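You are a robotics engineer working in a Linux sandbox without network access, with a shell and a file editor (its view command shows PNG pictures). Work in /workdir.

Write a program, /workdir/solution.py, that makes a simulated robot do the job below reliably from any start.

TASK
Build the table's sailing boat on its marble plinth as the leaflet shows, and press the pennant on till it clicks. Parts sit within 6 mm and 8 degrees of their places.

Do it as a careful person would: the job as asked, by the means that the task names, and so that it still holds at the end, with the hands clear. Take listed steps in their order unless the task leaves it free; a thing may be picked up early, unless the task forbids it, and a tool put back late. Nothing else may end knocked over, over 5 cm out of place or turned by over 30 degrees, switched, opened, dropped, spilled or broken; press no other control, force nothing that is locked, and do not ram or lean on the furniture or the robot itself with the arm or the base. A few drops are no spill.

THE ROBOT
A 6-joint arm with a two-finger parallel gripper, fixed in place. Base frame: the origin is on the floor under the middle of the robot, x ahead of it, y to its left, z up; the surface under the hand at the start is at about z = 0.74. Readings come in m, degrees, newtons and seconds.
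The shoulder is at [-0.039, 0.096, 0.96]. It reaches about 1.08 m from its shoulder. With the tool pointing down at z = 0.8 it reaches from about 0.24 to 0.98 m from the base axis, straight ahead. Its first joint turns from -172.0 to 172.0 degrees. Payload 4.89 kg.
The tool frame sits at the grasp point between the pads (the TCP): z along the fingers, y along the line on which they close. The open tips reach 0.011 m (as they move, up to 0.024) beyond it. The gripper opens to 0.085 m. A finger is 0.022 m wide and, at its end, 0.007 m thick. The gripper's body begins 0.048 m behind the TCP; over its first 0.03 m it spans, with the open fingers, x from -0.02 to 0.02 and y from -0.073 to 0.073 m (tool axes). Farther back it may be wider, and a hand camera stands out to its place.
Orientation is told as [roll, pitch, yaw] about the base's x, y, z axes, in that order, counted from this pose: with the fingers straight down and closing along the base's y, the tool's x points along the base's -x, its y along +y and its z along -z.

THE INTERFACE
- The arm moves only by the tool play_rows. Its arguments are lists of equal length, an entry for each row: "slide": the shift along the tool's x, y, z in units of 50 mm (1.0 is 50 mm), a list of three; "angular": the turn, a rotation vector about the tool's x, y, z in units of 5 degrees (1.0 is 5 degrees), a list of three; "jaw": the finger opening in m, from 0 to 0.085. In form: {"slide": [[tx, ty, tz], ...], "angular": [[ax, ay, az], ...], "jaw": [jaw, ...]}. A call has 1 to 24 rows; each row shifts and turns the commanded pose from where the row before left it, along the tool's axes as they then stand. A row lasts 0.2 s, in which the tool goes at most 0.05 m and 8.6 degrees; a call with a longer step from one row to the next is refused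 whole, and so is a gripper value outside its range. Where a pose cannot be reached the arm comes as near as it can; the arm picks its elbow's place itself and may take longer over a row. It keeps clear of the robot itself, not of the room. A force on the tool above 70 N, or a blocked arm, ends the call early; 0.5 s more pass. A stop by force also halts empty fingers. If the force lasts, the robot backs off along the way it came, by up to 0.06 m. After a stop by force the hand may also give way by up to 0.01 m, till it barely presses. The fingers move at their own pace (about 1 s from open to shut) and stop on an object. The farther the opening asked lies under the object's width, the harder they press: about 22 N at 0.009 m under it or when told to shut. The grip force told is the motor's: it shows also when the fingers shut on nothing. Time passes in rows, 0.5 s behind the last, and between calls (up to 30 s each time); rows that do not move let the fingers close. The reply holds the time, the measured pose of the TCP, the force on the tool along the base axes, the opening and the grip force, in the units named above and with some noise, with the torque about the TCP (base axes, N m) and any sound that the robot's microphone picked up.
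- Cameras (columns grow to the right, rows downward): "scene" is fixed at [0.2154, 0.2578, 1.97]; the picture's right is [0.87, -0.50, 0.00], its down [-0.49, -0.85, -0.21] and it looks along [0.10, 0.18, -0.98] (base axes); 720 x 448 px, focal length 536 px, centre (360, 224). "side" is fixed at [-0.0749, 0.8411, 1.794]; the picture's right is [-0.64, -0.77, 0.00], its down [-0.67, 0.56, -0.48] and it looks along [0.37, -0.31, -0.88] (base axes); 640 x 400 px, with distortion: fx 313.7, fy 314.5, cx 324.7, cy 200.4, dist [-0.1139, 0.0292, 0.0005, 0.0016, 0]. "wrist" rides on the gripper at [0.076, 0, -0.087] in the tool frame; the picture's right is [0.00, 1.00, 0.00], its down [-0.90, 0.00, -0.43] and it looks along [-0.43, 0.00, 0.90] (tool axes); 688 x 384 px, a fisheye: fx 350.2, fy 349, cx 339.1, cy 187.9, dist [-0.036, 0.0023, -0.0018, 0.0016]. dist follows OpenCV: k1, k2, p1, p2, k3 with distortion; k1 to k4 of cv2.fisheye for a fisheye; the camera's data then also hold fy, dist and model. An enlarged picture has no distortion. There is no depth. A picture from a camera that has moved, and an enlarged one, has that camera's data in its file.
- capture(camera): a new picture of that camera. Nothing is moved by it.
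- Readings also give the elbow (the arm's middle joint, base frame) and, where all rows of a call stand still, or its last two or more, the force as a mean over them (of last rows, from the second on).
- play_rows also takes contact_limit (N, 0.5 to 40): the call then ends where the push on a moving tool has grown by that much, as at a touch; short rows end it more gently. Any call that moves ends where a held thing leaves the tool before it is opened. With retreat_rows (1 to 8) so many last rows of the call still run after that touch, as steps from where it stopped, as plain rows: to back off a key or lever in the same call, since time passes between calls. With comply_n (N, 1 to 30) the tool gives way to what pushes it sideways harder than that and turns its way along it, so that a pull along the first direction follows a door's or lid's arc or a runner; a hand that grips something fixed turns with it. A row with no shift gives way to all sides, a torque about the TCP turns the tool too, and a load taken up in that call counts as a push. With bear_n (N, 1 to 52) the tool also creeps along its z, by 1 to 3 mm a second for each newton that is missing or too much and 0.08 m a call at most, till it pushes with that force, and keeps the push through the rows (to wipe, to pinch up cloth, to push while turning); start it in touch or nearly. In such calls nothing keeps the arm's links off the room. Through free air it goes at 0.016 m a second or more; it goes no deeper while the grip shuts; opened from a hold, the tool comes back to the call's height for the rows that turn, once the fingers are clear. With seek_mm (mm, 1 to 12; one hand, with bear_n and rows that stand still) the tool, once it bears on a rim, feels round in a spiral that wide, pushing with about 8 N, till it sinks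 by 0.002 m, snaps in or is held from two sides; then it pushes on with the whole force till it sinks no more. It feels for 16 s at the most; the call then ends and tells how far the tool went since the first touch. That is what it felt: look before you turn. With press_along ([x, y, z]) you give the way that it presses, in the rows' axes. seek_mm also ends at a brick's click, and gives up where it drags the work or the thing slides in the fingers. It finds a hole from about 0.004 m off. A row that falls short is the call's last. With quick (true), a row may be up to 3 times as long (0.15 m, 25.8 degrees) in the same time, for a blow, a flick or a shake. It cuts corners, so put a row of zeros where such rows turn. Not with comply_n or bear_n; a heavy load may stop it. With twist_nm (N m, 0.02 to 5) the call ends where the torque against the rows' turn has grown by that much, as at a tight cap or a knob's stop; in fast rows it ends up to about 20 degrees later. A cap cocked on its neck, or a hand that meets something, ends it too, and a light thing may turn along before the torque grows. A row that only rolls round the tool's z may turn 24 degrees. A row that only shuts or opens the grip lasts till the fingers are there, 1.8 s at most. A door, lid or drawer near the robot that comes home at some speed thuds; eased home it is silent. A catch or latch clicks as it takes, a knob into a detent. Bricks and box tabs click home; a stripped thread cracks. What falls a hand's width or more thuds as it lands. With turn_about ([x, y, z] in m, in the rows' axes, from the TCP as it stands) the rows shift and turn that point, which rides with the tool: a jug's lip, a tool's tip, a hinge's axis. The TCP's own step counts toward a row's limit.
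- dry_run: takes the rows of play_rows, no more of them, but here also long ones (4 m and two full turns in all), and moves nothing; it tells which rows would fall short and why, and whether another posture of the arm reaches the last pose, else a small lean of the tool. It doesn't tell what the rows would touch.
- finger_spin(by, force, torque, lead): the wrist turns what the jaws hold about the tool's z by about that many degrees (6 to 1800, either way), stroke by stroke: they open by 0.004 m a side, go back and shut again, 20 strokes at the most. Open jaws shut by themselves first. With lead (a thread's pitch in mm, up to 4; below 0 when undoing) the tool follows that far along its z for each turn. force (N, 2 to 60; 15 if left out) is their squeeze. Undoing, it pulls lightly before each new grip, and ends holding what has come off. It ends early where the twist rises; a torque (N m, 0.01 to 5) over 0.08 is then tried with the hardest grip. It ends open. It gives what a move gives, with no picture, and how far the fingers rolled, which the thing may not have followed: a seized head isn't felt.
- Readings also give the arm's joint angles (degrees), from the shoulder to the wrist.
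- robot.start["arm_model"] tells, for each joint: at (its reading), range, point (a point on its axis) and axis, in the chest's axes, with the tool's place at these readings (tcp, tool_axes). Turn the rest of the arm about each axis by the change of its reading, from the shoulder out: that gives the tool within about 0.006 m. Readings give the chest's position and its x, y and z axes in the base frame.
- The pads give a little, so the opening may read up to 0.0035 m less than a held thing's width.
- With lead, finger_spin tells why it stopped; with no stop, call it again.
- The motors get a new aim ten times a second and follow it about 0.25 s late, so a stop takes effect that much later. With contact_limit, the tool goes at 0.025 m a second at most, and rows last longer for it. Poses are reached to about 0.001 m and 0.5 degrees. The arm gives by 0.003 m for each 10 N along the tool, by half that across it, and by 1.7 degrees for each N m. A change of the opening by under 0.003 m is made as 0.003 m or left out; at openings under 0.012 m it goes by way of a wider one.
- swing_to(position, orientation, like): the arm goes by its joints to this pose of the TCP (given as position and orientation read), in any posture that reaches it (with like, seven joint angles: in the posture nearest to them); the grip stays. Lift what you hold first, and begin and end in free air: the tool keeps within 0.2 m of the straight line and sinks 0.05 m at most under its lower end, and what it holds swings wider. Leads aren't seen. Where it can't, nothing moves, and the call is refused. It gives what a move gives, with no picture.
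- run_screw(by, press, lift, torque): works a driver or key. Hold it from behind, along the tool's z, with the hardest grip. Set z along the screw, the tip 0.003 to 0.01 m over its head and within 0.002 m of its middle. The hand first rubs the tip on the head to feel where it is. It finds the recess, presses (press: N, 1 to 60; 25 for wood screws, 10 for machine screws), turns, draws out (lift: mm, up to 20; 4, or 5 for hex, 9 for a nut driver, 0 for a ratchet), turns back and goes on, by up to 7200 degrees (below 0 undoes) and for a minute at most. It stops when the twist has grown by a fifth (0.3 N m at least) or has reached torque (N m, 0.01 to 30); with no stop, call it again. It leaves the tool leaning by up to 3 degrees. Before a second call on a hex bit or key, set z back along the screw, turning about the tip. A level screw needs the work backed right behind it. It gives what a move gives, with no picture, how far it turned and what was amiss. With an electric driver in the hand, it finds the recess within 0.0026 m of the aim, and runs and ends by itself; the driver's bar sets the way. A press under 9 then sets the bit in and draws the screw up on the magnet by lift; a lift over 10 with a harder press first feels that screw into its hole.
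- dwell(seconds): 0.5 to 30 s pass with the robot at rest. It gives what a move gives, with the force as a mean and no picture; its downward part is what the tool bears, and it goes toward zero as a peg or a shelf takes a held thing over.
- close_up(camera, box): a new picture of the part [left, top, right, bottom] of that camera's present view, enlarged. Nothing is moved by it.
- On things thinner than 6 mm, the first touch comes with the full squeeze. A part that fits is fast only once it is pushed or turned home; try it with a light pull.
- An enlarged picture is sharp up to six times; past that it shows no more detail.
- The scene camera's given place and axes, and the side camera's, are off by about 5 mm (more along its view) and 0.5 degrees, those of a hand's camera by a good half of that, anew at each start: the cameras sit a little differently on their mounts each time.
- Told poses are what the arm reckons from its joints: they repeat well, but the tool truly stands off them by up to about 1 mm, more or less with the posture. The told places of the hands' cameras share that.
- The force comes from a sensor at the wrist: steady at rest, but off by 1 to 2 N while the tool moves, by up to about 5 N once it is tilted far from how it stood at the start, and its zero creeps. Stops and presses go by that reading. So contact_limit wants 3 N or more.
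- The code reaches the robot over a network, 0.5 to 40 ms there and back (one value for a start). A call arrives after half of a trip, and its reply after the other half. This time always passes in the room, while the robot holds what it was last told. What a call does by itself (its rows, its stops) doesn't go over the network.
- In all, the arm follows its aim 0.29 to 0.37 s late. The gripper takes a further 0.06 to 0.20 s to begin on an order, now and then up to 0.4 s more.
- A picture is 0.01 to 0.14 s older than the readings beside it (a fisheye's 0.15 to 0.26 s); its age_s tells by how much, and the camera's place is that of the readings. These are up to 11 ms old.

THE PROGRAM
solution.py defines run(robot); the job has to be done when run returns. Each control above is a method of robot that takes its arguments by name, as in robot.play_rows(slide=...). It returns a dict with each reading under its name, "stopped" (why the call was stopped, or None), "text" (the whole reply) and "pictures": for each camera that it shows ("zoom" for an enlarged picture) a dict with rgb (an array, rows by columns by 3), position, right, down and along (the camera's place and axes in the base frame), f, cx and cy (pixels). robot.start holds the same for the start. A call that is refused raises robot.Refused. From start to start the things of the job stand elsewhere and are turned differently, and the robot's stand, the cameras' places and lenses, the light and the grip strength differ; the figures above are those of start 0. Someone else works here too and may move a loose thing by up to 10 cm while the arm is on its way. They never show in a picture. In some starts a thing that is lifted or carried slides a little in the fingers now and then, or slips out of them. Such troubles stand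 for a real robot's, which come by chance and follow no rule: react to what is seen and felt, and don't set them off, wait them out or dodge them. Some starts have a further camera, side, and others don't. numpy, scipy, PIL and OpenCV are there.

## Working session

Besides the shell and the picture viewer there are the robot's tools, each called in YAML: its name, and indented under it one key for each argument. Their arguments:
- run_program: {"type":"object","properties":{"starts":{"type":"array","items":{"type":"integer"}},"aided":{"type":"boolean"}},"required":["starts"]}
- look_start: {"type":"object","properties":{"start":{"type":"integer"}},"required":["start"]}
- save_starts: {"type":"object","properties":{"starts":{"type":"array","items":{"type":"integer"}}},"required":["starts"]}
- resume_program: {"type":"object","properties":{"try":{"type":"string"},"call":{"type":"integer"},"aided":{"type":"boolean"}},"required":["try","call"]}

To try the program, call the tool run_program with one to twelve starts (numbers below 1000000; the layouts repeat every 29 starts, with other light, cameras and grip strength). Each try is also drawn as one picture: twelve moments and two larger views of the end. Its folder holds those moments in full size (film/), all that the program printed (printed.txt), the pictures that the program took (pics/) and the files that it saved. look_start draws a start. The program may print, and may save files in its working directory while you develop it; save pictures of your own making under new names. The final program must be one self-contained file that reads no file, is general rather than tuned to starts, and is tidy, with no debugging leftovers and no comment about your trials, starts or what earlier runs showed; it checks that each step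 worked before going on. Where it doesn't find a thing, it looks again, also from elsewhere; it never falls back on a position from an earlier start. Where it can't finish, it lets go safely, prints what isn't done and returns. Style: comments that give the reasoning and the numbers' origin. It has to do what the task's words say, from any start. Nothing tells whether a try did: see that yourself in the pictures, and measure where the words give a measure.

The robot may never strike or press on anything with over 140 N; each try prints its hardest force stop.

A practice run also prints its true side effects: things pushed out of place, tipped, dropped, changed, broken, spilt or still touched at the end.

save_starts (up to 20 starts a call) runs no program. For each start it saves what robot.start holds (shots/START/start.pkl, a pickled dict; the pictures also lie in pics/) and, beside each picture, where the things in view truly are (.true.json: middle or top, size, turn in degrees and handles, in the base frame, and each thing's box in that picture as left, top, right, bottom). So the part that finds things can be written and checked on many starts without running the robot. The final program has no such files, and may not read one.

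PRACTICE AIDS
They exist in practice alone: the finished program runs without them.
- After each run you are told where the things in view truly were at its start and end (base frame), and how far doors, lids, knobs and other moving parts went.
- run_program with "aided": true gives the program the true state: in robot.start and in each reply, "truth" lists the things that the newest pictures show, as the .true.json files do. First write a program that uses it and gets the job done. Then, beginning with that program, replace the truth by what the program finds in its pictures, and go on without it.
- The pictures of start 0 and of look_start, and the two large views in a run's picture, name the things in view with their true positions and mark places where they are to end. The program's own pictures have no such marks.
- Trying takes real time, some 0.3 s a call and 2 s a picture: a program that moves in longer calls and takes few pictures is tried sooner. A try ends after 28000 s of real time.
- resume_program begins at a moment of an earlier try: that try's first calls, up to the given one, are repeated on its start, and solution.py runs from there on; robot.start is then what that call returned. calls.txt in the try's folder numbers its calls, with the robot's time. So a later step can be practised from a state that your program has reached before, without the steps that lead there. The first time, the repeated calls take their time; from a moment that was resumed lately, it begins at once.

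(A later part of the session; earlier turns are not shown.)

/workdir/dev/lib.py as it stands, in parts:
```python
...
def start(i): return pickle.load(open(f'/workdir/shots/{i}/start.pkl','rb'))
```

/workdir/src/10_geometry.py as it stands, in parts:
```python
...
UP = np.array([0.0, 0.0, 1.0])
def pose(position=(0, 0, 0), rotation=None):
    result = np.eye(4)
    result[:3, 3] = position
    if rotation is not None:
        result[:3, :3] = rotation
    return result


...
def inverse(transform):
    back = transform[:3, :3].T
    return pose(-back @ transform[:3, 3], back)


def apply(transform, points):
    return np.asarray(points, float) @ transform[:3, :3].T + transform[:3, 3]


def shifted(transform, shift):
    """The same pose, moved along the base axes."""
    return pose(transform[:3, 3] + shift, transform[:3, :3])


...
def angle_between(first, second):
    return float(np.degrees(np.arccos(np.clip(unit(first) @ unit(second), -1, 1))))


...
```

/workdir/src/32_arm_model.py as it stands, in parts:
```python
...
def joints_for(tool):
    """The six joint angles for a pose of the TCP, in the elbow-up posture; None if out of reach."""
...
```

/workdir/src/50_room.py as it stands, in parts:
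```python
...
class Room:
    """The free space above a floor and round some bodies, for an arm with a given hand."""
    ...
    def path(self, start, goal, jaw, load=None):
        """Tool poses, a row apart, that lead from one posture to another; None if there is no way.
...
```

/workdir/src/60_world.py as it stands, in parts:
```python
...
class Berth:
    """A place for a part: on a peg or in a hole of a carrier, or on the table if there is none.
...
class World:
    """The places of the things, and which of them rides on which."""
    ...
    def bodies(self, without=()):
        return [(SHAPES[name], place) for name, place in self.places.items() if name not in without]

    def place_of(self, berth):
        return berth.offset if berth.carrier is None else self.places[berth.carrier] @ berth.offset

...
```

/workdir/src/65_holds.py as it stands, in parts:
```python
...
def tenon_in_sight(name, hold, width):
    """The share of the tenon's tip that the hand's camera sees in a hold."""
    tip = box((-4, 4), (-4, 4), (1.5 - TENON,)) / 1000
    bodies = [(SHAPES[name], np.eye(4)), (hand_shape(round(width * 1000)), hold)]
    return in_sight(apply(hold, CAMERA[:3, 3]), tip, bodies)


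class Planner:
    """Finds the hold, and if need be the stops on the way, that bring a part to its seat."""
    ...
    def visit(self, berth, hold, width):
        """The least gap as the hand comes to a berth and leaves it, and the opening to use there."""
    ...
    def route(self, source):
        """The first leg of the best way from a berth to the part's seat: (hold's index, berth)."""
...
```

```bash
cd /workdir && cat src/45_search.py src/50_room.py src/55_arm.py
```

```text
# --------------------------------------------------------------------------- searching

TONE_SPREAD = np.array([0.11, 0.12, 0.16])      # how much a paint's tone varies with the light


class Evidence:
    """How much better each paint explains each pixel than the things that are known already."""

    def __init__(self, picture, known, radius, distance):
        # About 22 pixels to a thing's radius show its form and keep the search quick.
        self.picture = picture.reduced(min(1.0, 22 * distance / picture.focus / radius))
        columns, rows = self.picture.size
        pixels = np.indices((columns, rows)).T.reshape(-1, 2)
        bodies = [*known, *picture.hand]
        _, body, _, paint = self.picture.trace(pixels, bodies)
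        paint = paint.reshape(rows, columns)
        # Nothing is read from the hand, nor from the leaflet, whose drawings show the very parts.
        unread = [k for k, (other, _) in enumerate(bodies) if other is SHAPES["leaflet"]]
        blind = np.isin(body, unread).reshape(rows, columns) | (paint == PAINT["hand"])
        self.seen = ~(grown(blind, 1) | self.picture.hidden)

        tones = tone(self.picture.rgb)
        match = np.array([np.exp(-0.5 * np.sum(((tones - one) / TONE_SPREAD) ** 2, -1) ** 0.7)
                          for one in TONES], np.float32)
        # A known thing's border may lie a pixel or two off, so its paint counts a little farther.
        expected = np.max([match[k] * grown(paint == k, 2 if k else 0) for k in np.unique(paint)], 0)
        expected = np.maximum(expected, match[0])
        self.gain = (match - expected) * self.seen
        self.strange = np.maximum(self.gain[:-1].max(0), 0)

    def stencil(self, shape, place, zoom=2):
        """The paints that the shape shows at a place (-1 for none), and the first pixel's place."""
        points = apply(place, shape.corners)
        pixels = self.picture.project(points)
        first = np.floor(pixels.min(0)).astype(int) - 4
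        size = np.minimum(np.ceil(pixels.max(0)).astype(int) + 5 - first, 400)
        canvas = np.zeros(size[::-1] * zoom, np.uint8)
        corners = np.split(((pixels - first) * zoom * 8).clip(0, 1e5).astype(np.int32),
                           shape.first_corner[1:])
        for k in np.argsort(np.maximum.reduceat(points[:, 2], shape.first_corner)):     # top last
            cv2.fillConvexPoly(canvas, cv2.convexHull(corners[k]), int(shape.paints[k]) + 1, shift=3)
        return canvas[::zoom, ::zoom].astype(int) - 1, first

    def scores(self, shape, place, reach):
        """The score for each shift of the shape by up to `reach` pixels, and the pixels it shows.

        A pixel counts for the shape if its paint explains it. Unexplained pixels close round the
        shape count against it, since it then covers only a piece of something else.
        """
        paints, first = self.stencil(shape, place)
        covered = paints >= 0
        layers = [(self.gain[k], paints == k) for k in np.unique(paints[covered])]
        layers.append((self.strange, -0.7 * (grown(covered, 3) & ~grown(covered, 1))))
        first, size = first - reach, np.array(paints.shape[::-1]) + 2 * reach
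        total = sum(cv2.matchTemplate(window(layer, first, size), mask.astype(np.float32),
                                      cv2.TM_CCORR) for layer, mask in layers)
        return total, window(self.seen, first + reach, size - 2 * reach)[covered]

    def presence(self, shape, place, reach=1):
        """The mean score of the shape's visible pixels, and the share of them that is visible.

        The score is 0.3 to 0.7 where the thing is, and negative over bare cloth.
        """
        total, seen = self.scores(shape, place, reach)
        return float(total.max() / (seen.sum() + 5)), float(seen.mean())

    def spots(self, shape, count):
        """The pixels round which most of the shape's paints are found."""
        found = np.maximum(self.gain[np.unique(shape.paints)].max(0), 0)
        radius = shape.radius * self.picture.focus / (self.picture.eye[2] - TABLE)
        found = cv2.GaussianBlur(found, (0, 0), radius / 3)
        peaks = []
        for _ in range(count):
            pixel = cv2.minMaxLoc(found)[3]
            peaks.append(pixel)
            cv2.circle(found, pixel, int(radius) + 1, 0, -1)
        return np.array(peaks)

    def search(self, shape, rests, spot, reach, step):
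        """Tries the shape near a spot on its support, lying in each way and at each heading.

        Returns (score, place) pairs.
        """
        picture, found = self.picture, []
        reach = int(reach * picture.focus / np.linalg.norm(spot - picture.eye)) + 2
        for rest in rests:
            for yaw in range(0, 360, step):
                place = pose(spot) @ turn("z", yaw) @ rest
                _, score, _, shift = cv2.minMaxLoc(self.scores(shape, place, reach)[0])
                middle = apply(place, shape.middle)
                moved = picture.at_height([picture.project(middle) + shift - reach], middle[2])[0]
                found.append((score, shifted(place, moved - middle)))
        return found


def leading(found, shape, count, apart=25):
    """The best-scoring places, leaving out those that differ little from a better one."""
    kept = []
    for _, place in sorted(found, key=lambda pair: -pair[0]):
        centred = place @ pose(shape.middle)
        gaps = [difference(centred, other @ pose(shape.middle)) for other in kept]
        if all(shift > shape.radius / 2 or swing > apart for shift, swing in gaps):
            kept.append(place)
            if len(kept) == count:
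                break
    return kept


def grown(mask, pixels):
    return cv2.dilate(mask.astype(np.uint8), np.ones((2 * pixels + 1,) * 2, np.uint8)) > 0


def window(image, first, size):
    """A piece of an image, with zeros where it lies outside."""
    shift = np.array([[1, 0, -first[0]], [0, 1, -first[1]]], np.float32)
    return cv2.warpAffine(image.astype(np.float32, copy=False), shift, tuple(map(int, size)),
                          flags=cv2.INTER_NEAREST)


def arm_mask(picture, joints, jaw):
    """The pixels of a fixed camera's picture that the robot may hide."""
    tool, line = posture(joints)
    middles, radii = arm_balls(line)
    boxes, halves = hand_boxes(round(jaw * 1000))
    column = SHOULDER - np.outer(np.arange(0, 0.3, 0.1), UP)
    middles = np.vstack([middles, column, apply(tool, boxes), apply(tool, boxes * (1, -1, 1))])
    radii = np.r_[radii, [0.1] * len(column), np.tile(np.minimum(np.linalg.norm(halves, axis=1), 0.05), 2)]
    mask = np.zeros(picture.hidden.shape, np.uint8)
    for middle, radius in zip(middles, radii):
        away = middle - picture.eye
        depth = away @ picture.camera[:3, 2]
        if depth > 0.1:       # a ball looks larger toward the picture's edge
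            size = (radius + 0.01) * picture.focus * np.linalg.norm(away) / depth ** 2
            cv2.circle(mask, tuple(map(int, picture.project(middle))), int(size), 1, -1)
    return mask > 0


def table_outline(picture):
    """The corners of the cloth as far as a fixed camera's picture shows it."""
    green = cv2.morphologyEx((picture.green & ~picture.hidden).astype(np.uint8), cv2.MORPH_OPEN,
                             np.ones((5, 5), np.uint8))
    _, labels, sizes, _ = cv2.connectedComponentsWithStats(green)
    large = 1 + np.flatnonzero(sizes[1:, cv2.CC_STAT_AREA] > 0.15 * sizes[1:, cv2.CC_STAT_AREA].max())
    return cv2.convexHull(cv2.findNonZero(np.isin(labels, large).astype(np.uint8)))[:, 0]


# --------------------------------------------------------------------------- keeping clear

FAR = 0.04        # gaps wider than this need not be known


def hand_gap(points, jaw):
    """How near points, given in the tool frame, come to the hand."""
    middles, halves = hand_boxes(round(jaw * 1000))
    x, y, z = points.T
    points = points[(z < 0.024 + FAR) & (z > -0.15 - FAR) & (np.abs(x - 0.023) < 0.081 + FAR)
                    & (np.abs(y) < 0.074 + FAR)]
    if len(points) == 0:
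        return FAR
    points[:, 1] = np.abs(points[:, 1])
    outside = np.maximum(np.abs(points[:, None] - middles.astype(np.float32))
                         - halves.astype(np.float32), 0)
    gaps = np.sqrt(np.einsum("pbk,pbk->pb", outside, outside).min(0))
    return float((gaps - BOX_DOUBT).min())


def box_heights(tools, jaw):
    """The height of the lowest corner of each of the hand's boxes, for one or many tool poses."""
    middles, halves = hand_boxes(round(jaw * 1000))
    up = tools[..., 2, :3].copy()
    up[..., 1] = -np.abs(up[..., 1])
    return tools[..., 2, 3:] + up @ middles.T - np.abs(up) @ halves.T - BOX_DOUBT


class Room:
    """The free space above a floor and round some bodies, for an arm with a given hand."""

    def __init__(self, bodies, floor=TABLE):
        clouds = [apply(place, shape.cloud) for shape, place in bodies]
        points = np.vstack([np.zeros((1, 3)), *[cloud[cloud[:, 2] > floor + 0.001] for cloud in clouds]])
        self.points, self.floor = points.astype(np.float32), floor
        self.tree = cKDTree(points, balanced_tree=False, compact_nodes=False)

    def gap(self, joints, jaw, load=None, floor=True):
        """The least gap left by the arm, the hand, and a load given as points in the tool frame."""
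        tool, line = posture(joints)
        balls, radii = arm_balls(line)
        frame = tool.astype(np.float32)
        gaps = [FAR, hand_gap((self.points - frame[:3, 3]) @ frame[:3, :3], jaw)]
        away = np.minimum(self.tree.query(balls, distance_upper_bound=0.11)[0], balls[:, 2] - TABLE)
        gaps.append((away - radii).min())
        # The camera stands out far enough to meet the forearm.
        lens = apply(tool, CAMERA[:3, 3])
        gaps.append(np.linalg.norm(balls[:sum(LINK_BALLS[:5])] - lens, axis=1).min() - 0.08)
        if floor:
            gaps.append(box_heights(tool, jaw).min() - self.floor)
        if load is not None:
            points = apply(tool, load)
            gaps += [self.tree.query(points, distance_upper_bound=FAR)[0].min() - 0.001,
                     points[:, 2].min() - self.floor]
        return min(gaps)

    def path(self, start, goal, jaw, load=None):
        """Tool poses, a row apart, that lead from one posture to another; None if there is no way.

        The way is straight in the joints, or goes by postures above its two ends. Near an end it
        may be as tight as the end itself is.
        """
        ends = [(posture(joints)[0], self.gap(joints, jaw, load)) for joints in (start, goal)]
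        lever = 0.12 if load is None else max(0.12, np.linalg.norm(load, axis=1).max())

        def apart(first, second):
            shift, swing = difference(first, second)
            return shift + np.radians(swing) * lever

        def leg(first, second, margin):
            rows, share, tool = [], 0.0, posture(first)[0]
            while share < 1:
                here = first + (second - first) * share
                gap = self.gap(here, jaw, load)
                if gap < min(margin, *[own - 0.001 + 0.08 * apart(tool, end) for end, own in ends]):
                    return None
                # Rows are shorter where it is tight, and within the limits of 0.05 m and 8.6 degrees.
                probe = posture(here + (second - first) * 0.01)[0]
                shift, swing = difference(tool, probe)
                pace = max(shift / 0.043, swing / 7.5, apart(tool, probe) / (2.2 * max(gap, 0.002) ** 1.15))
                share = min(1.0, share + 0.01 / max(pace, 1e-6))
                tool = posture(first + (second - first) * share)[0]
                rows.append(tool)
            return rows

        ways = sorted(product(lifted(start), lifted(goal)),
                      key=lambda pair: travel(start, pair[0]) + travel(*pair) + travel(pair[1], goal))
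        for margin in (0.025, 0.012, 0.005):
            legs = {}
            for way in ways:
                rows = []
                for first, second in ((start, way[0]), (way[1], goal), way):
                    key = first.tobytes() + second.tobytes()
                    if key not in legs:
                        legs[key] = [] if first is second else leg(first, second, margin)
                    if legs[key] is None:
                        break
                    rows.append(legs[key] + legs[key][-1:])       # a rest keeps the corner sharp
                else:
                    return (rows[0] + rows[2] + rows[1])[:-1]
        return None


def travel(first, second):
    """Roughly how many metres the hand goes from one posture to another."""
    return float(np.linalg.norm(np.radians(second - first) * (0.6, 0.6, 0.45, 0.25, 0.25, 0.12)))


def lifted(joints):
    """A posture, and others above it or behind its tool, drawn in where they are out of reach."""
    tool = posture(joints)[0]
    upright = pose(tool[:3, 3]) @ tipping(tool[:3, 2], -UP) @ pose(rotation=tool[:3, :3])
    inward = unit((SHOULDER - tool[:3, 3]) * (1, 1, 0))
    wanted = [shifted(tool, height * UP) for height in (0.04, 0.09, 0.16, 0.25)]
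    wanted += [tool @ pose((0, 0, -0.08)), shifted(tool, 0.1 * inward + 0.04 * UP)]
    wanted += [shifted(upright, height * UP) for height in (0.15, 0.3)]
    found = [joints]
    for one in wanted:
        options = (joints_for(shifted(one, inward * way)) for way in np.arange(0, 0.4, 0.03))
        found += islice((option for option in options if option is not None), 1)
    return found


# --------------------------------------------------------------------------- driving the arm

OPEN = 0.085


class Trouble(Exception):
    """A step did not work out; whoever catches this looks again and tries anew."""


class Arm:
    """Turns poses into rows. Rows add up on the commanded pose, so `aim` keeps track of that."""

    def __init__(self, robot):
        self.robot = robot
        self.reply = robot.start
        self.aim = self.tool
        self.jaw = min(self.width, OPEN)
        self.still = True

    @property
    def tool(self):
        """The measured pose of the TCP."""
        rotation = Rotation.from_euler("xyz", self.reply["orientation"], degrees=True).as_matrix()
        return pose(self.reply["position"], rotation * (-1, 1, -1))

    @property
    def joints(self):
        return np.delete(self.reply["joint angles"], 2)       # the third reading is no joint

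    @property
    def width(self):
        return max(0.0, self.reply["grip_width"])

    def play(self, poses, **options):
        """Goes through the poses, a row each. Returns why it stopped early, or None."""
        for begin in range(0, len(poses), 24):
            chunk = [self.aim, *poses[begin:begin + 24]]
            steps = np.array([as_step(inverse(a) @ b) for a, b in zip(chunk, chunk[1:])])
            self.reply = self.robot.play_rows(slide=(steps[:, :3] / 0.05).tolist(),
                                              angular=(np.degrees(steps[:, 3:]) / 5).tolist(),
                                              jaw=[float(self.jaw)] * len(steps), **options)
            self.aim, self.still = chunk[-1], False
            stopped = self.reply["stopped"]
            if stopped:
                # A touch leaves the commanded turn as it was; other stops take over the measured one.
                touch = "on the row's line" in stopped and not np.any(np.abs(steps[:, 3:]) > 1e-4)
                self.aim = pose(self.tool[:3, 3], (self.aim if touch else self.tool)[:3, :3])
                return stopped
        return None

    def straight(self, target, row=0.02, **options):
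        """Goes straight to a commanded pose, in rows of at most the given length."""
        shift, swing = difference(self.aim, target)
        count = int(max(shift / row, swing / min(7.0, row * 500))) + 1
        return self.play([between(self.aim, target, (k + 1) / count) for k in range(count)], **options)

    def slide(self, shift, row=0.02, **options):
        return self.straight(shifted(self.aim, shift), row, **options)

    def reach(self, target, row=0.01):
        """Brings the measured pose to the target; the joints' play leaves it up to 0.5 mm off."""
        self.straight(target, row)
        for _ in range(3):
            error = as_step(inverse(self.tool) @ target)
            if np.linalg.norm(error[:3]) < 0.0003 and np.degrees(np.linalg.norm(error[3:])) < 0.5:
                break
            self.straight(self.aim @ nudge(0.8 * error), row)

    def grip(self, opening):
        self.jaw = float(np.clip(opening, 0, OPEN))
        self.play([self.aim])

    def rest(self):
        """Lets the arm come to rest, since a picture is up to 0.26 s older than its readings."""
        if not self.still:
            self.reply, self.still = self.robot.dwell(seconds=0.5), True
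```

```bash
cd /workdir && cat src/60_world.py src/65_holds.py dev/lib.py dev/t5.py mont.py
```

```text
# --------------------------------------------------------------------------- what stands where

class Berth:
    """A place for a part: on a peg or in a hole of a carrier, or on the table if there is none.

    `entry` is how far the part has to rise to come free.
    """

    def __init__(self, carrier, offset, entry=0.0):
        self.carrier, self.offset, self.entry = carrier, offset, entry


def seat(carrier, x, y, z, entry, yaw=0):
    return Berth(carrier, pose(np.array([x, y, z]) / 1000) @ turn("z", yaw), entry / 1000)


# The leaflet's steps, in its order. The lifebuoy looks the same after each quarter turn.
STEPS = {
    "hull": [seat("plinth", 11, 0, 76, 16)],
    "cabin": [seat("hull", DECK_HOLES["main sail"], 0, 0, 12)],
    "lifebuoy": [seat("hull", 70, 0, 0, 16, yaw) for yaw in (0, 90, 180, 270)],
    **{name: [seat("hull", DECK_HOLES[name], 0, 0, TENON)]
       for name in ("wheel", "rudder", "mizzen", "jib")},
    "main sail": [seat("hull", DECK_HOLES["main sail"], 0, 0, TENON + 20)],     # through the cabin
    "pennant": [seat("main sail", 0, 0, 165, 13)],
}
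# How the kit is handed over in its two blocks, and the hole in each that is left empty.
STOWED = {
    "mizzen": seat("sail block", 60, -35, 30, TENON), "main sail": seat("sail block", 60, 35, 30, TENON),
    "jib": seat("fittings block", 40, 35, 30, TENON), "pennant": seat("fittings block", 60, -35, 30, 10),
}
SPARE_HOLES = [seat(block, x, -35, 30, TENON, yaw) for block, x in SPARE_X.items()
               for yaw in (0, 90, 180, 270)]
WITH_TENON = ("wheel", "rudder", "mizzen", "jib", "main sail")


class World:
    """The places of the things, and which of them rides on which."""

    def __init__(self):
        self.places, self.berths = {}, {}
        self.cloth = None         # the table's outline

    def set(self, name, place, berth=None):
        self.places[name], self.berths[name] = place, berth

    def forget(self, name):
        self.places.pop(name, None)
        self.berths.pop(name, None)

    def family(self, name):
        """A thing and all that rides on it."""
        riders = [other for other, berth in self.berths.items() if berth and berth.carrier == name]
        return [name] + [member for rider in riders for member in self.family(rider)]

    def move(self, name, place):
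        change = place @ inverse(self.places[name])
        for member in self.family(name):
            self.places[member] = change @ self.places[member]

    def bodies(self, without=()):
        return [(SHAPES[name], place) for name, place in self.places.items() if name not in without]

    def place_of(self, berth):
        return berth.offset if berth.carrier is None else self.places[berth.carrier] @ berth.offset

    def assembly(self, name):
        """One shape for a thing with its riders, in the thing's frame."""
        members = self.family(name)
        if len(members) == 1:
            return SHAPES[name]
        back = inverse(self.places[name])
        return joined({member: back @ self.places[member] for member in members})

    def free_spot(self, name):
        """A spot on the table, in easy reach and near the part, with room for the hand round it."""
        tree = Room(self.bodies([name])).tree
        near = self.places.get(name, self.places["plinth"])[:3, 3]
        spots = [SHOULDER * (1, 1, 0) + (out * np.cos(angle), out * np.sin(angle), TABLE)
                 for out in np.arange(0.4, 0.75, 0.04) for angle in np.radians(range(-150, 150, 4))]
        need = SHAPES[name].radius + 0.1

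        def merit(spot):
            inside = cv2.pointPolygonTest(self.cloth, tuple(spot[:2].tolist()), True) + 0.05
            return min(tree.query(spot + 0.03 * UP)[0], inside, need) - 0.03 * np.linalg.norm(spot - near)

        return max(spots, key=merit)


def joined(offsets):
    """One shape from several of the kit's, each at its offset."""
    return Shape([(apply(offset, points / 1000) * 1000, paint)
                  for name, offset in offsets.items() for points, paint in SOLIDS[name]])


# --------------------------------------------------------------------------- choosing holds

def round_pinches(z, width, yaws, cost=0.0):
    return [((0, 0, z), 90 + yaw, width, cost + abs(yaw) / 150) for yaw in yaws]


# Where a part can be pinched: the middle between the pads (mm), the heading of the line on which
# they close, the width there (mm), and a cost that puts the firmest pinches first. Pinches that
# close along x on a sail or the pennant serve to stand it up again if it has fallen.
MAST_YAWS = (0, -15, 15, -35, 35)
PINCHES = {
    "hull": [((x, 0, -7), 90, 58, abs(x + 12) / 40) for x in (-12, -35, 10)],
    "cabin": [((x, 0, 12), 90, 36, abs(x + 23) / 60) for x in (-23, -45, 0)] + [((-23, 0, 12), 0, 78, 1)],
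    "lifebuoy": [((0, 0, 5.3), yaw, 36, 0) for yaw in range(0, 180, 15)],
    "wheel": [((-8, 0, 23.5), 90, 34, 0.3), ((-1.9, 0, 21), 0, 15.8, 0)],
    "rudder": [((-13, 0, 7.3), 0, 42, 0.1)] + [((x, 0, 7.3), 90, 12, 0) for x in (-13, 0)],
    "mizzen": round_pinches(102, 11, MAST_YAWS) + round_pinches(85, 11, MAST_YAWS, 0.1)
    + [((0, 0, 26), 0, 11, 1), ((0, 0, 13), 0, 8, 1)],
    "jib": [((0, 0, 22), 90, 8, 0), ((-22, 0, 75), 90, 4.2, 1), ((0, 0, 13), 0, 8, 1)],
    "main sail": round_pinches(157, 11, MAST_YAWS) + round_pinches(135, 11, MAST_YAWS, 0.1)
    + [((0, 0, 25), 0, 8, 1)],
    "pennant": round_pinches(11, 15, MAST_YAWS) + [((-16.7, 0, 11.5), 0, 48.5, 1)],
}
APPROACH = 0.05       # the hand comes in along its own axis over this distance
EXTRA_LEG = 2.0       # the cost of setting a part down and taking it anew


@lru_cache(maxsize=None)
def all_holds(name):
    """Every pinch at every lean and depth: tool poses in the part's frame, widths and costs."""
    tools, widths, costs = [], [], []
    for middle, yaw, width, cost in PINCHES[name]:
        for flip, lean in product((0, 180), range(0, 360, 10)):
            frame = pose(np.array(middle) / 1000) @ turn("z", yaw - 90 + flip) @ turn("y", lean)
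            for aside, depth in product((0, -4, 4, -7, 7), (2, 4, 7, 11, 15)):
                tools.append(frame @ pose((aside / 1000, 0, depth / 1000 - finger_reach(width / 1000))))
                widths.append(width / 1000)
                costs.append(cost + 1.5 / depth + 1.5 / (11 - abs(aside)))      # far from the pad's edges
    return np.array(tools), np.array(widths), np.array(costs)


def openings(width):
    """The usual opening round a part, and a narrow one. Under 0.012 m the jaws make a detour."""
    return [min(OPEN, max(width + 2 * side, 0.014)) for side in (0.006, 0.003)]


@lru_cache(maxsize=None)
def fits_in_hand(name, index):
    """Whether nothing but the pads meets the part, in the hold and on the way into it."""
    tools, widths, _ = all_holds(name)
    points = apply(inverse(tools[index]), SHAPES[name].cloud)
    return (hand_gap(points, widths[index] + 0.003) > 0.0009
            and all(hand_gap(points + (0, 0, back), openings(widths[index])[1]) > 0.002
                    for back in (0.015, 0.03)))


def tenon_in_sight(name, hold, width):
    """The share of the tenon's tip that the hand's camera sees in a hold."""
    tip = box((-4, 4), (-4, 4), (1.5 - TENON,)) / 1000
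    bodies = [(SHAPES[name], np.eye(4)), (hand_shape(round(width * 1000)), hold)]
    return in_sight(apply(hold, CAMERA[:3, 3]), tip, bodies)


class Planner:
    """Finds the hold, and if need be the stops on the way, that bring a part to its seat."""

    def __init__(self, world, name):
        self.world, self.name = world, name
        self.tools, self.widths, self.costs = all_holds(name)
        self.rooms, self.rough_costs, self.visits = {}, {}, {}

    def floor(self, berth):
        """The height of what the part stands on: the hand has to stay above it."""
        place = self.world.place_of(berth)
        if self.name in WITH_TENON and berth.entry:
            return place[2, 3]
        return apply(place, SHAPES[self.name].corners)[:, 2].min()

    def room(self, berth):
        floor = round(self.floor(berth), 3)
        if floor not in self.rooms:
            self.rooms[floor] = Room(self.world.bodies([self.name]), floor)
        return self.rooms[floor]

    def rough(self, berth):
        """For all holds at a berth: a cost for the lean; infinite if the hand meets the floor."""
        if berth not in self.rough_costs:
            tools = self.world.place_of(berth) @ self.tools
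            lean = np.degrees(np.arccos(np.clip(-tools[:, 2, 2], -1, 1)))
            cost = np.where(lean < 63, 0.5 * (lean / 45) ** 2, np.inf)
            for width in np.unique(self.widths):
                same = self.widths == width
                height = box_heights(tools[same], width).min(1) - self.floor(berth)
                cost[same] += np.where(height > 0.0014, (0.0008 / np.maximum(height, 1e-4)) ** 2, np.inf)
            self.rough_costs[berth] = cost
        return self.rough_costs[berth]

    def visit(self, berth, hold, width):
        """The least gap as the hand comes to a berth and leaves it, and the opening to use there."""
        tool = self.world.place_of(berth) @ hold
        backed = [joints_for(tool @ pose((0, 0, -back))) for back in (0, 0.015, 0.03, APPROACH)]
        raised = [joints_for(shifted(tool, share * (berth.entry + 0.02) * UP)) for share in (0.5, 1)]
        if any(joints is None for joints in backed + raised) or np.ptp([j[5] for j in backed + raised]) > 90:
            return -1.0, None
        room = self.room(berth)
        carried = min(room.gap(joints, width, floor=False) for joints in raised)
        if carried < 0.001:
            return carried, None
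        wide, narrow = openings(width)
        gap = min(carried, *[room.gap(joints, wide, floor=False) for joints in backed])
        if gap < 0.004:
            other = min(carried, *[room.gap(joints, narrow, floor=False) for joints in backed])
            if other > gap + 0.001:
                return other, narrow
        return gap, wide

    def tightness(self, berth, index):
        """A cost for the gaps that a hold leaves at a berth."""
        if (berth, index) not in self.visits:
            gap, _ = self.visit(berth, self.tools[index], self.widths[index])
            self.visits[berth, index] = 0.5 * (0.005 / gap) ** 2 if gap > 0.0018 else np.inf
        return self.visits[berth, index]

    def leg(self, source, target, bound=np.inf):
        """The cheapest hold that serves at both berths, as (cost, index), if it beats the bound."""
        rough = self.costs + self.rough(source) + self.rough(target)
        best = bound, None
        for index in np.argsort(rough):
            cost = rough[index]
            if cost >= best[0] - 0.1:         # a gain this small is not worth looking for
                break
            if not fits_in_hand(self.name, index):
                continue
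            if self.name in WITH_TENON and target.entry:
                cost += 3 * max(0, 0.5 - tenon_in_sight(self.name, self.tools[index], self.widths[index]))
            for berth in (target, source):
                if cost < best[0]:
                    cost += self.tightness(berth, index)
            if cost < best[0]:
                best = cost, index
        return best

    def takes_part(self, berth):
        """Whether the part itself has room at a berth."""
        room = self.room(berth)
        points = apply(self.world.place_of(berth), SHAPES[self.name].cloud)
        carrier = self.world.places[berth.carrier]
        local = apply(inverse(carrier), points[np.abs(apply(inverse(carrier @ berth.offset), points)[:, 0]) > 0.006])
        inside = np.all((local > SHAPES[berth.carrier].low - 0.002) & (local < SHAPES[berth.carrier].high + (0.002, 0.002, -0.002)), axis=1)
        return not inside.any() and room.tree.query(points)[0].min() > 0.004

    def holes(self):
        """The holes and pegs in the blocks where the part can be set down for a while."""
        own = [STOWED[self.name]] if self.name in STOWED else []
        spare = SPARE_HOLES if self.name in WITH_TENON else []
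        return [berth for berth in own + spare if self.takes_part(berth)]

    def table_berths(self):
        """The ways in which the part can be laid down on a free spot."""
        spot = pose(self.world.free_spot(self.name))
        return [Berth(None, spot @ turn("z", yaw) @ rest)
                for rest in RESTS[self.name] for yaw in range(0, 360, 45)]

    def route(self, source):
        """The first leg of the best way from a berth to the part's seat: (hold's index, berth)."""
        best = np.inf, None, None
        reached = {goal: 0.0 for goal in STEPS[self.name]}      # berths, and the cost from each on
        stops = None
        for _ in range(4):
            for berth, onward in sorted(reached.items(), key=lambda item: item[1]):
                cost, index = self.leg(source, berth, best[0] - onward)
                if index is not None:
                    best = cost + onward, index, berth
            if best[0] < min(reached.values()) + EXTRA_LEG + 1.5:
                break
            stops = self.holes() + self.table_berths() if stops is None else stops
            further = {}
            for stop in stops:
                extra = EXTRA_LEG + (0 if stop.carrier else 1)      # a hole holds a part more surely
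                least = best[0] - extra - 0.5
                for berth, onward in reached.items():
                    cost, index = self.leg(stop, berth, least - onward)
                    if index is not None:
                        least = cost + onward
                        further[stop] = least + extra
            reached, stops = further, [stop for stop in stops if stop not in further]
            if not reached:
                break
        if best[1] is None:
            raise Trouble(f"no hold brings the {self.name} to its place")
        return best[1:]


import sys,pickle,json,time,os,glob
sys.path[:0]=['/workdir','/workdir/dev']
for _f in sorted(glob.glob('/workdir/src/*.py')): exec(compile(open(_f).read(),_f,'exec'))
from mont import mont
np.set_printoptions(precision=3,suppress=True,linewidth=200)
def overlay(pic,bodies,only=None,r=8,im=None,col=(255,0,255)):
    im=np.ascontiguousarray(pic.rgb.astype(np.uint8)) if im is None else im
    for k,(sh,pl) in enumerate(bodies):
        if only is not None and k not in only: continue
        o=Outline(pic,sh,pl,bodies[:k]+bodies[k+1:]+pic.hand)
        for p in o.pixels: cv2.circle(im,tuple(np.round(p*8).astype(int)),r,col,-1,cv2.LINE_AA,3)
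    return im
NAMES={'boat hull':'hull','blue cabin':'cabin','red lifebuoy':'lifebuoy','steering wheel':'wheel','boat rudder':'rudder','blue mizzen sail':'mizzen','orange jib sail':'jib','white main sail':'main sail','red pennant':'pennant','sail block':'sail block','fittings block':'fittings block','marble plinth':'plinth','leaflet':'leaflet'}
def truth(i):
    th={}
    for f in glob.glob(f'/workdir/shots/{i}/pics/*.true.json'):
        for x in json.load(open(f))['things']: th[NAMES.get(x['name'],x['name'])]=x
    return th
def start(i): return pickle.load(open(f'/workdir/shots/{i}/start.pkl','rb'))
# builds approximate worlds of the saved starts
from lib import *
print(CAMERA)
W={}
for i in range(20):
    s=start(i); th=truth(i); p=Picture(s['pictures']['scene']); p.hidden=arm_mask(p,np.delete(s['joint angles'],2),.085)
    tb=table_outline(p); m=np.zeros(p.hidden.shape,np.uint8); cv2.fillConvexPoly(m,tb,1); p.hidden|=m==0
    known=[]; F=[]
    for name in ('leaflet','plinth','sail block','fittings block','hull','cabin','lifebuoy','rudder','wheel'):
        sh=SHAPES[name]; ev=Evidence(p,known,sh.radius,p.eye[2]-TABLE); res=[]
        for px in ev.spots(sh,4):
            spot=ev.picture.at_height([px],TABLE+.01 if name!='leaflet' else .85)[0]; spot[2]=TABLE
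            res+=ev.search(sh,RESTS[name][:3 if name=='rudder' else 1],spot,sh.radius*.6,6 if sh.radius>.1 else 15)
        c=leading(res,sh,3)
        if sh.radius>.1:
            c=[fit([p],sh,x,spreads((10,10,.1),(.01,.01,5)),known,.016) for x in c]; pl=max(c,key=lambda a:a[1]+ev.presence(sh,a[0])[0])[0]
        else: pl=c[0]
        known.append((sh,pl)); F.append((name,pl,ev.presence(sh,pl)))
    F={n:(pl,pr) for n,pl,pr in F}
    off=np.r_[np.array(th['hull']['centre'][:2])-apply(F['hull'][0],SHAPES['hull'].middle)[:2],0]
    w=World(); w.cloth=(p.at_height(tb,TABLE)+off)[:,:2].astype(np.float32)
    for n,(pl,pr) in F.items(): w.set(n,shifted(pl,off))
    # blocks from the sails' truth
    for blk,part in (('sail block','main sail'),('fittings block','pennant')):
        if part not in th: part={'main sail':'mizzen','pennant':'jib'}[part]
        t=th[part]; pl=pose(t['centre'])@turn('z',t['yaw'])@pose(-SHAPES[part].middle); b=pl@inverse(STOWED[part].offset); b[2,3]=TABLE; w.set(blk,b)
    for n,b in STOWED.items(): w.set(n,w.place_of(b)@turn('y',0 if n=='pennant' else -2),b)
    pl=w.places['plinth']
    if pl[:2,1]@pl[:2,3]<0: w.set('plinth',pl@turn('z',180))
    bad=[]
    for n in ('hull','cabin','lifebuoy','rudder','wheel'):
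        if n in th and np.linalg.norm(apply(w.places[n],SHAPES[n].middle)[:2]-th[n]['centre'][:2])>.015:
            bad.append(n); w.set(n,pose([*th[n]['centre'][:2],TABLE])@turn('z',th[n]['yaw'])@RESTS[n][0])
    print(i,bad,[n for n in ('hull','cabin','lifebuoy','rudder','wheel') if n not in th],{n[:4]:round(pr[0],2) for n,(pl,pr) in F.items()},flush=True)
    W[i]=(w.places,w.cloth)
pickle.dump(W,open('/workdir/dev/worlds.pkl','wb'))
import sys
from PIL import Image
def mont(out, files, cols=2, scale=1.0):
    ims=[Image.open(f).convert('RGB') if isinstance(f,str) else Image.fromarray(f) for f in files]
    ims=[i.resize((int(i.width*scale),int(i.height*scale)),Image.LANCZOS) if scale!=1 else i for i in ims]
    w=max(i.width for i in ims);h=max(i.height for i in ims)
    rows=(len(ims)+cols-1)//cols
    M=Image.new('RGB',(w*cols,h*rows))
    for k,i in enumerate(ims): M.paste(i,((k%cols)*w,(k//cols)*h))
    M.save(out)
if __name__=='__main__':
    mont(sys.argv[1],sys.argv[4:],int(sys.argv[2]),float(sys.argv[3]))
```

View /workdir/start0/pics/000_scene.png

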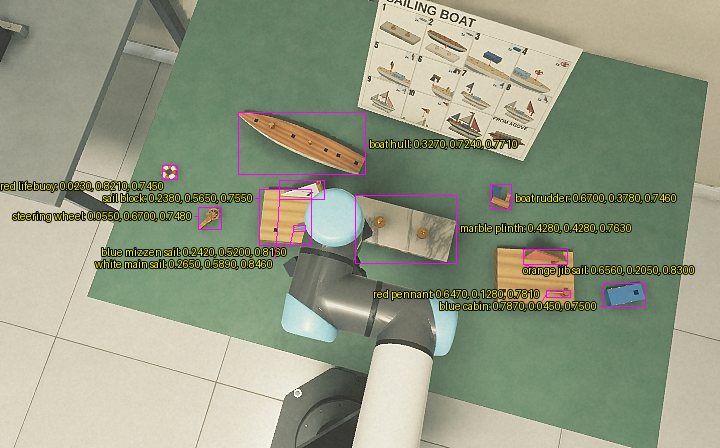

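```bash
cd /workdir && cat > dev/t6.py <<'EOF'
# offline planner test
from lib import *
W=pickle.load(open('/workdir/dev/worlds.pkl','rb'))
def world(i):
    w=World(); places,w.cloth=W[i]
    for n,pl in places.items(): w.set(n,pl.copy(),STOWED.get(n))
    return w
if __name__=='__main__':
  for i in map(int,sys.argv[1:]):
    w=world(i); print('== start',i); j=np.delete(start(i)['joint angles'],2)
    for name in STEPS:
        for leg in range(4):
            t=time.process_time()
            src=w.berths[name] or Berth(None,w.places[name])
            P=Planner(w,name)
            try: idx,berth=P.route(src)
            except Trouble as e:
                print('  FAIL',e,round(time.process_time()-t,1)); berth=STEPS[name][0]; w.set(name,w.place_of(berth),berth); break
            hold,width=P.tools[idx],P.widths[idx]
            g=[P.visit(b,hold,width) for b in (src,berth)]
            lean=[angle_between((w.place_of(b)@hold)[:3,2],-UP) for b in (src,berth)]
            t1=time.process_time()
            a=joints_for(w.place_of(src)@hold@pose((0,0,-APPROACH)))
            p1=Room(w.bodies()).path(j,a,g[0][1])
            a=joints_for(shifted(w.place_of(src)@hold,(src.entry+.02)*UP)); b=joints_for(shifted(w.place_of(berth)@hold,(berth.entry+.012)*UP))
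            p2=Room(w.bodies([name])).path(a,b,width,apply(inverse(hold),SHAPES[name].cloud))
            j=joints_for(w.place_of(berth)@hold@pose((0,0,-APPROACH)))
            print(f'  {name:9s}->{str(berth.carrier):14s} w{width*1000:4.0f} tcp{np.round(hold[:3,3]*1000)} z{np.round(hold[:3,2],2)} lean{np.round(lean)} gaps{[round(x[0]*1000,1) for x in g]} sight {tenon_in_sight(name,hold,width):.2f} rows {p1 and len(p1)} {p2 and len(p2)} t {t1-t:.1f} {time.process_time()-t1:.1f}',flush=True)
            w.set(name,w.place_of(berth),berth if berth.carrier else None)
            if berth in STEPS[name]: break
EOF
cd dev && timeout 550 python t6.py 0 1 2
```

```text
== start 0
  hull     ->plinth         w  58 tcp[-12.  -0.  -3.] z[-0.  0. -1.] lean[0. 0.] gaps[np.float64(29.3), 40.0] sight 0.00 rows 14 38 t 0.4 0.8
  cabin    ->hull           w  36 tcp[-23.   0.  28.] z[ 0.  0. -1.] lean[0. 0.] gaps[40.0, 20.8] sight 0.00 rows 25 22 t 0.1 0.2
  lifebuoy ->hull           w  36 tcp[ 0. -0. 26.] z[-0.  0. -1.] lean[0. 0.] gaps[40.0, 14.9] sight 0.25 rows 36 25 t 0.2 0.2
  wheel    ->fittings block w  34 tcp[-19.   0.  35.] z[ 0.5   0.   -0.87] lean[60. 30.] gaps[np.float64(13.1), 34.1] sight 0.50 rows 25 32 t 3.5 0.4
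  wheel    ->hull           w  34 tcp[-8. -0. 31.] z[-0.  0. -1.] lean[0. 0.] gaps[13.5, 19.6] sight 0.50 rows 32 14 t 0.1 0.1
  rudder   ->None           w  42 tcp[-13.  19.  14.] z[-0.   -0.87 -0.5 ] lean[25. 61.] gaps[19.8, 40.0] sight 0.50 rows 16 34 t 1.3 0.2
  rudder   ->hull           w  12 tcp[ 3. -0. 27.] z[-0.17  0.   -0.98] lean[25. 10.] gaps[40.0, 8.2] sight 0.50 rows 50 54 t 0.2 0.4
  mizzen   ->hull           w  11 tcp[  6.  -2. 114.] z[-0.17  0.04 -0.98] lean[10. 10.] gaps[11.2, 40.0] sight 0.75 rows 4 8 t 0.8 0.0
  jib      ->hull           w   8 tcp[ 2. -0. 31.] z[-0.17  0.   -0.98] lean[10. 10.] gaps[28.7, 13.0] sight 0.50 rows 16 9 t 0.0 0.1
  main sail->hull           w  11 tcp[ -0.   0. 166.] z[ 0.  0. -1.] lean[0. 0.] gaps[40.0, 11.6] sight 0.50 rows 30 24 t 0.1 0.2
  pennant  ->main sail      w  15 tcp[-0.  0. 28.] z[ 0.  0. -1.] lean[0. 0.] gaps[40.0, 9.2] sight 1.00 rows 14 13 t 0.1 0.1
== start 1
  hull     ->plinth         w  58 tcp[-12.   0.  -3.] z[ 0.  0. -1.] lean[0. 0.] gaps[15.1, 40.0] sight 0.00 rows 8 7 t 0.0 0.1
  cabin    ->hull           w  36 tcp[-23.  -0.  28.] z[-0.  0. -1.] lean[0. 0.] gaps[35.6, 20.8] sight 0.00 rows 15 24 t 0.0 0.1
  lifebuoy ->hull           w  36 tcp[-1.  4. 26.] z[ 0. -0. -1.] lean[0. 0.] gaps[np.float64(8.1), 15.0] sight 0.25 rows 31 23 t 1.7 0.3
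  wheel    ->None           w  34 tcp[-24.   0.  24.] z[1. 0. 0.] lean[0. 0.] gaps[28.1, 40.0] sight 1.00 rows 10 27 t 4.1 0.0
  wheel    ->hull           w  34 tcp[-21.   0.  33.] z[ 0.64  0.   -0.77] lean[50. 40.] gaps[40.0, 22.1] sight 0.50 rows 9 42 t 0.0 0.2
  rudder   ->None           w  42 tcp[-13.  20.  15.] z[ 0.   -0.77 -0.64] lean[35. 52.] gaps[12.9, 40.0] sight 0.75 rows 24 33 t 0.3 0.2
  rudder   ->hull           w  12 tcp[-13.  -0.  27.] z[-0.  0. -1.] lean[15.  0.] gaps[40.0, 40.0] sight 0.50 rows 16 33 t 0.0 0.1
  mizzen   ->hull           w  11 tcp[  6.  -2. 114.] z[-0.17  0.04 -0.98] lean[10. 10.] gaps[11.2, 40.0] sight 0.75 rows 4 10 t 0.6 0.0
  jib      ->hull           w   8 tcp[ 2. -0. 31.] z[-0.17  0.   -0.98] lean[10. 10.] gaps[28.7, 13.0] sight 0.50 rows 16 8 t 0.0 0.1
  main sail->hull           w  11 tcp[ -0.   0. 166.] z[ 0.  0. -1.] lean[0. 0.] gaps[40.0, 11.6] sight 0.50 rows 30 18 t 0.0 0.2
  pennant  ->main sail      w  15 tcp[-0.  0. 28.] z[ 0.  0. -1.] lean[0. 0.] gaps[40.0, 9.2] sight 1.00 rows 13 12 t 0.0 0.1
== start 2
  hull     ->plinth         w  58 tcp[-12.   0.  -3.] z[ 0.  0. -1.] lean[0. 0.] gaps[40.0, 40.0] sight 0.00 rows 19 30 t 0.0 0.1
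  cabin    ->hull           w  36 tcp[-23.  -0.  28.] z[-0.  0. -1.] lean[0. 0.] gaps[40.0, 20.8] sight 0.00 rows 29 20 t 0.0 0.2
  lifebuoy ->hull           w  36 tcp[-0.  0. 26.] z[ 0. -0. -1.] lean[0. 0.] gaps[34.4, 14.9] sight 0.25 rows 24 18 t 0.1 0.2
  wheel    ->hull           w  34 tcp[-21.   0.  33.] z[ 0.64  0.   -0.77] lean[50. 40.] gaps[np.float64(37.4), 18.2] sight 0.50 rows 46 46 t 0.0 0.5
  rudder   ->None           w  42 tcp[-13.  20.  15.] z[-0.   -0.77 -0.64] lean[35. 52.] gaps[34.6, 31.8] sight 0.50 rows 17 34 t 0.3 0.1
  rudder   ->hull           w  12 tcp[-13.  -0.  27.] z[-0.  0. -1.] lean[15.  0.] gaps[40.0, 40.0] sight 0.50 rows 17 15 t 0.0 0.1
  mizzen   ->hull           w  11 tcp[  6.  -2. 114.] z[-0.17  0.04 -0.98] lean[10. 10.] gaps[11.2, 40.0] sight 0.75 rows 4 12 t 0.5 0.1
  jib      ->hull           w   8 tcp[ 2. -0. 31.] z[-0.17  0.   -0.98] lean[10. 10.] gaps[28.7, 13.0] sight 0.50 rows 16 8 t 0.0 0.1
  main sail->hull           w  11 tcp[ -0.   0. 166.] z[ 0.  0. -1.] lean[0. 0.] gaps[40.0, 11.6] sight 0.50 rows 32 17 t 0.0 0.2
  pennant  ->main sail      w  15 tcp[-0.  0. 28.] z[ 0.  0. -1.] lean[0. 0.] gaps[40.0, 9.2] sight 1.00 rows 13 12 t 0.0 0.1
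```

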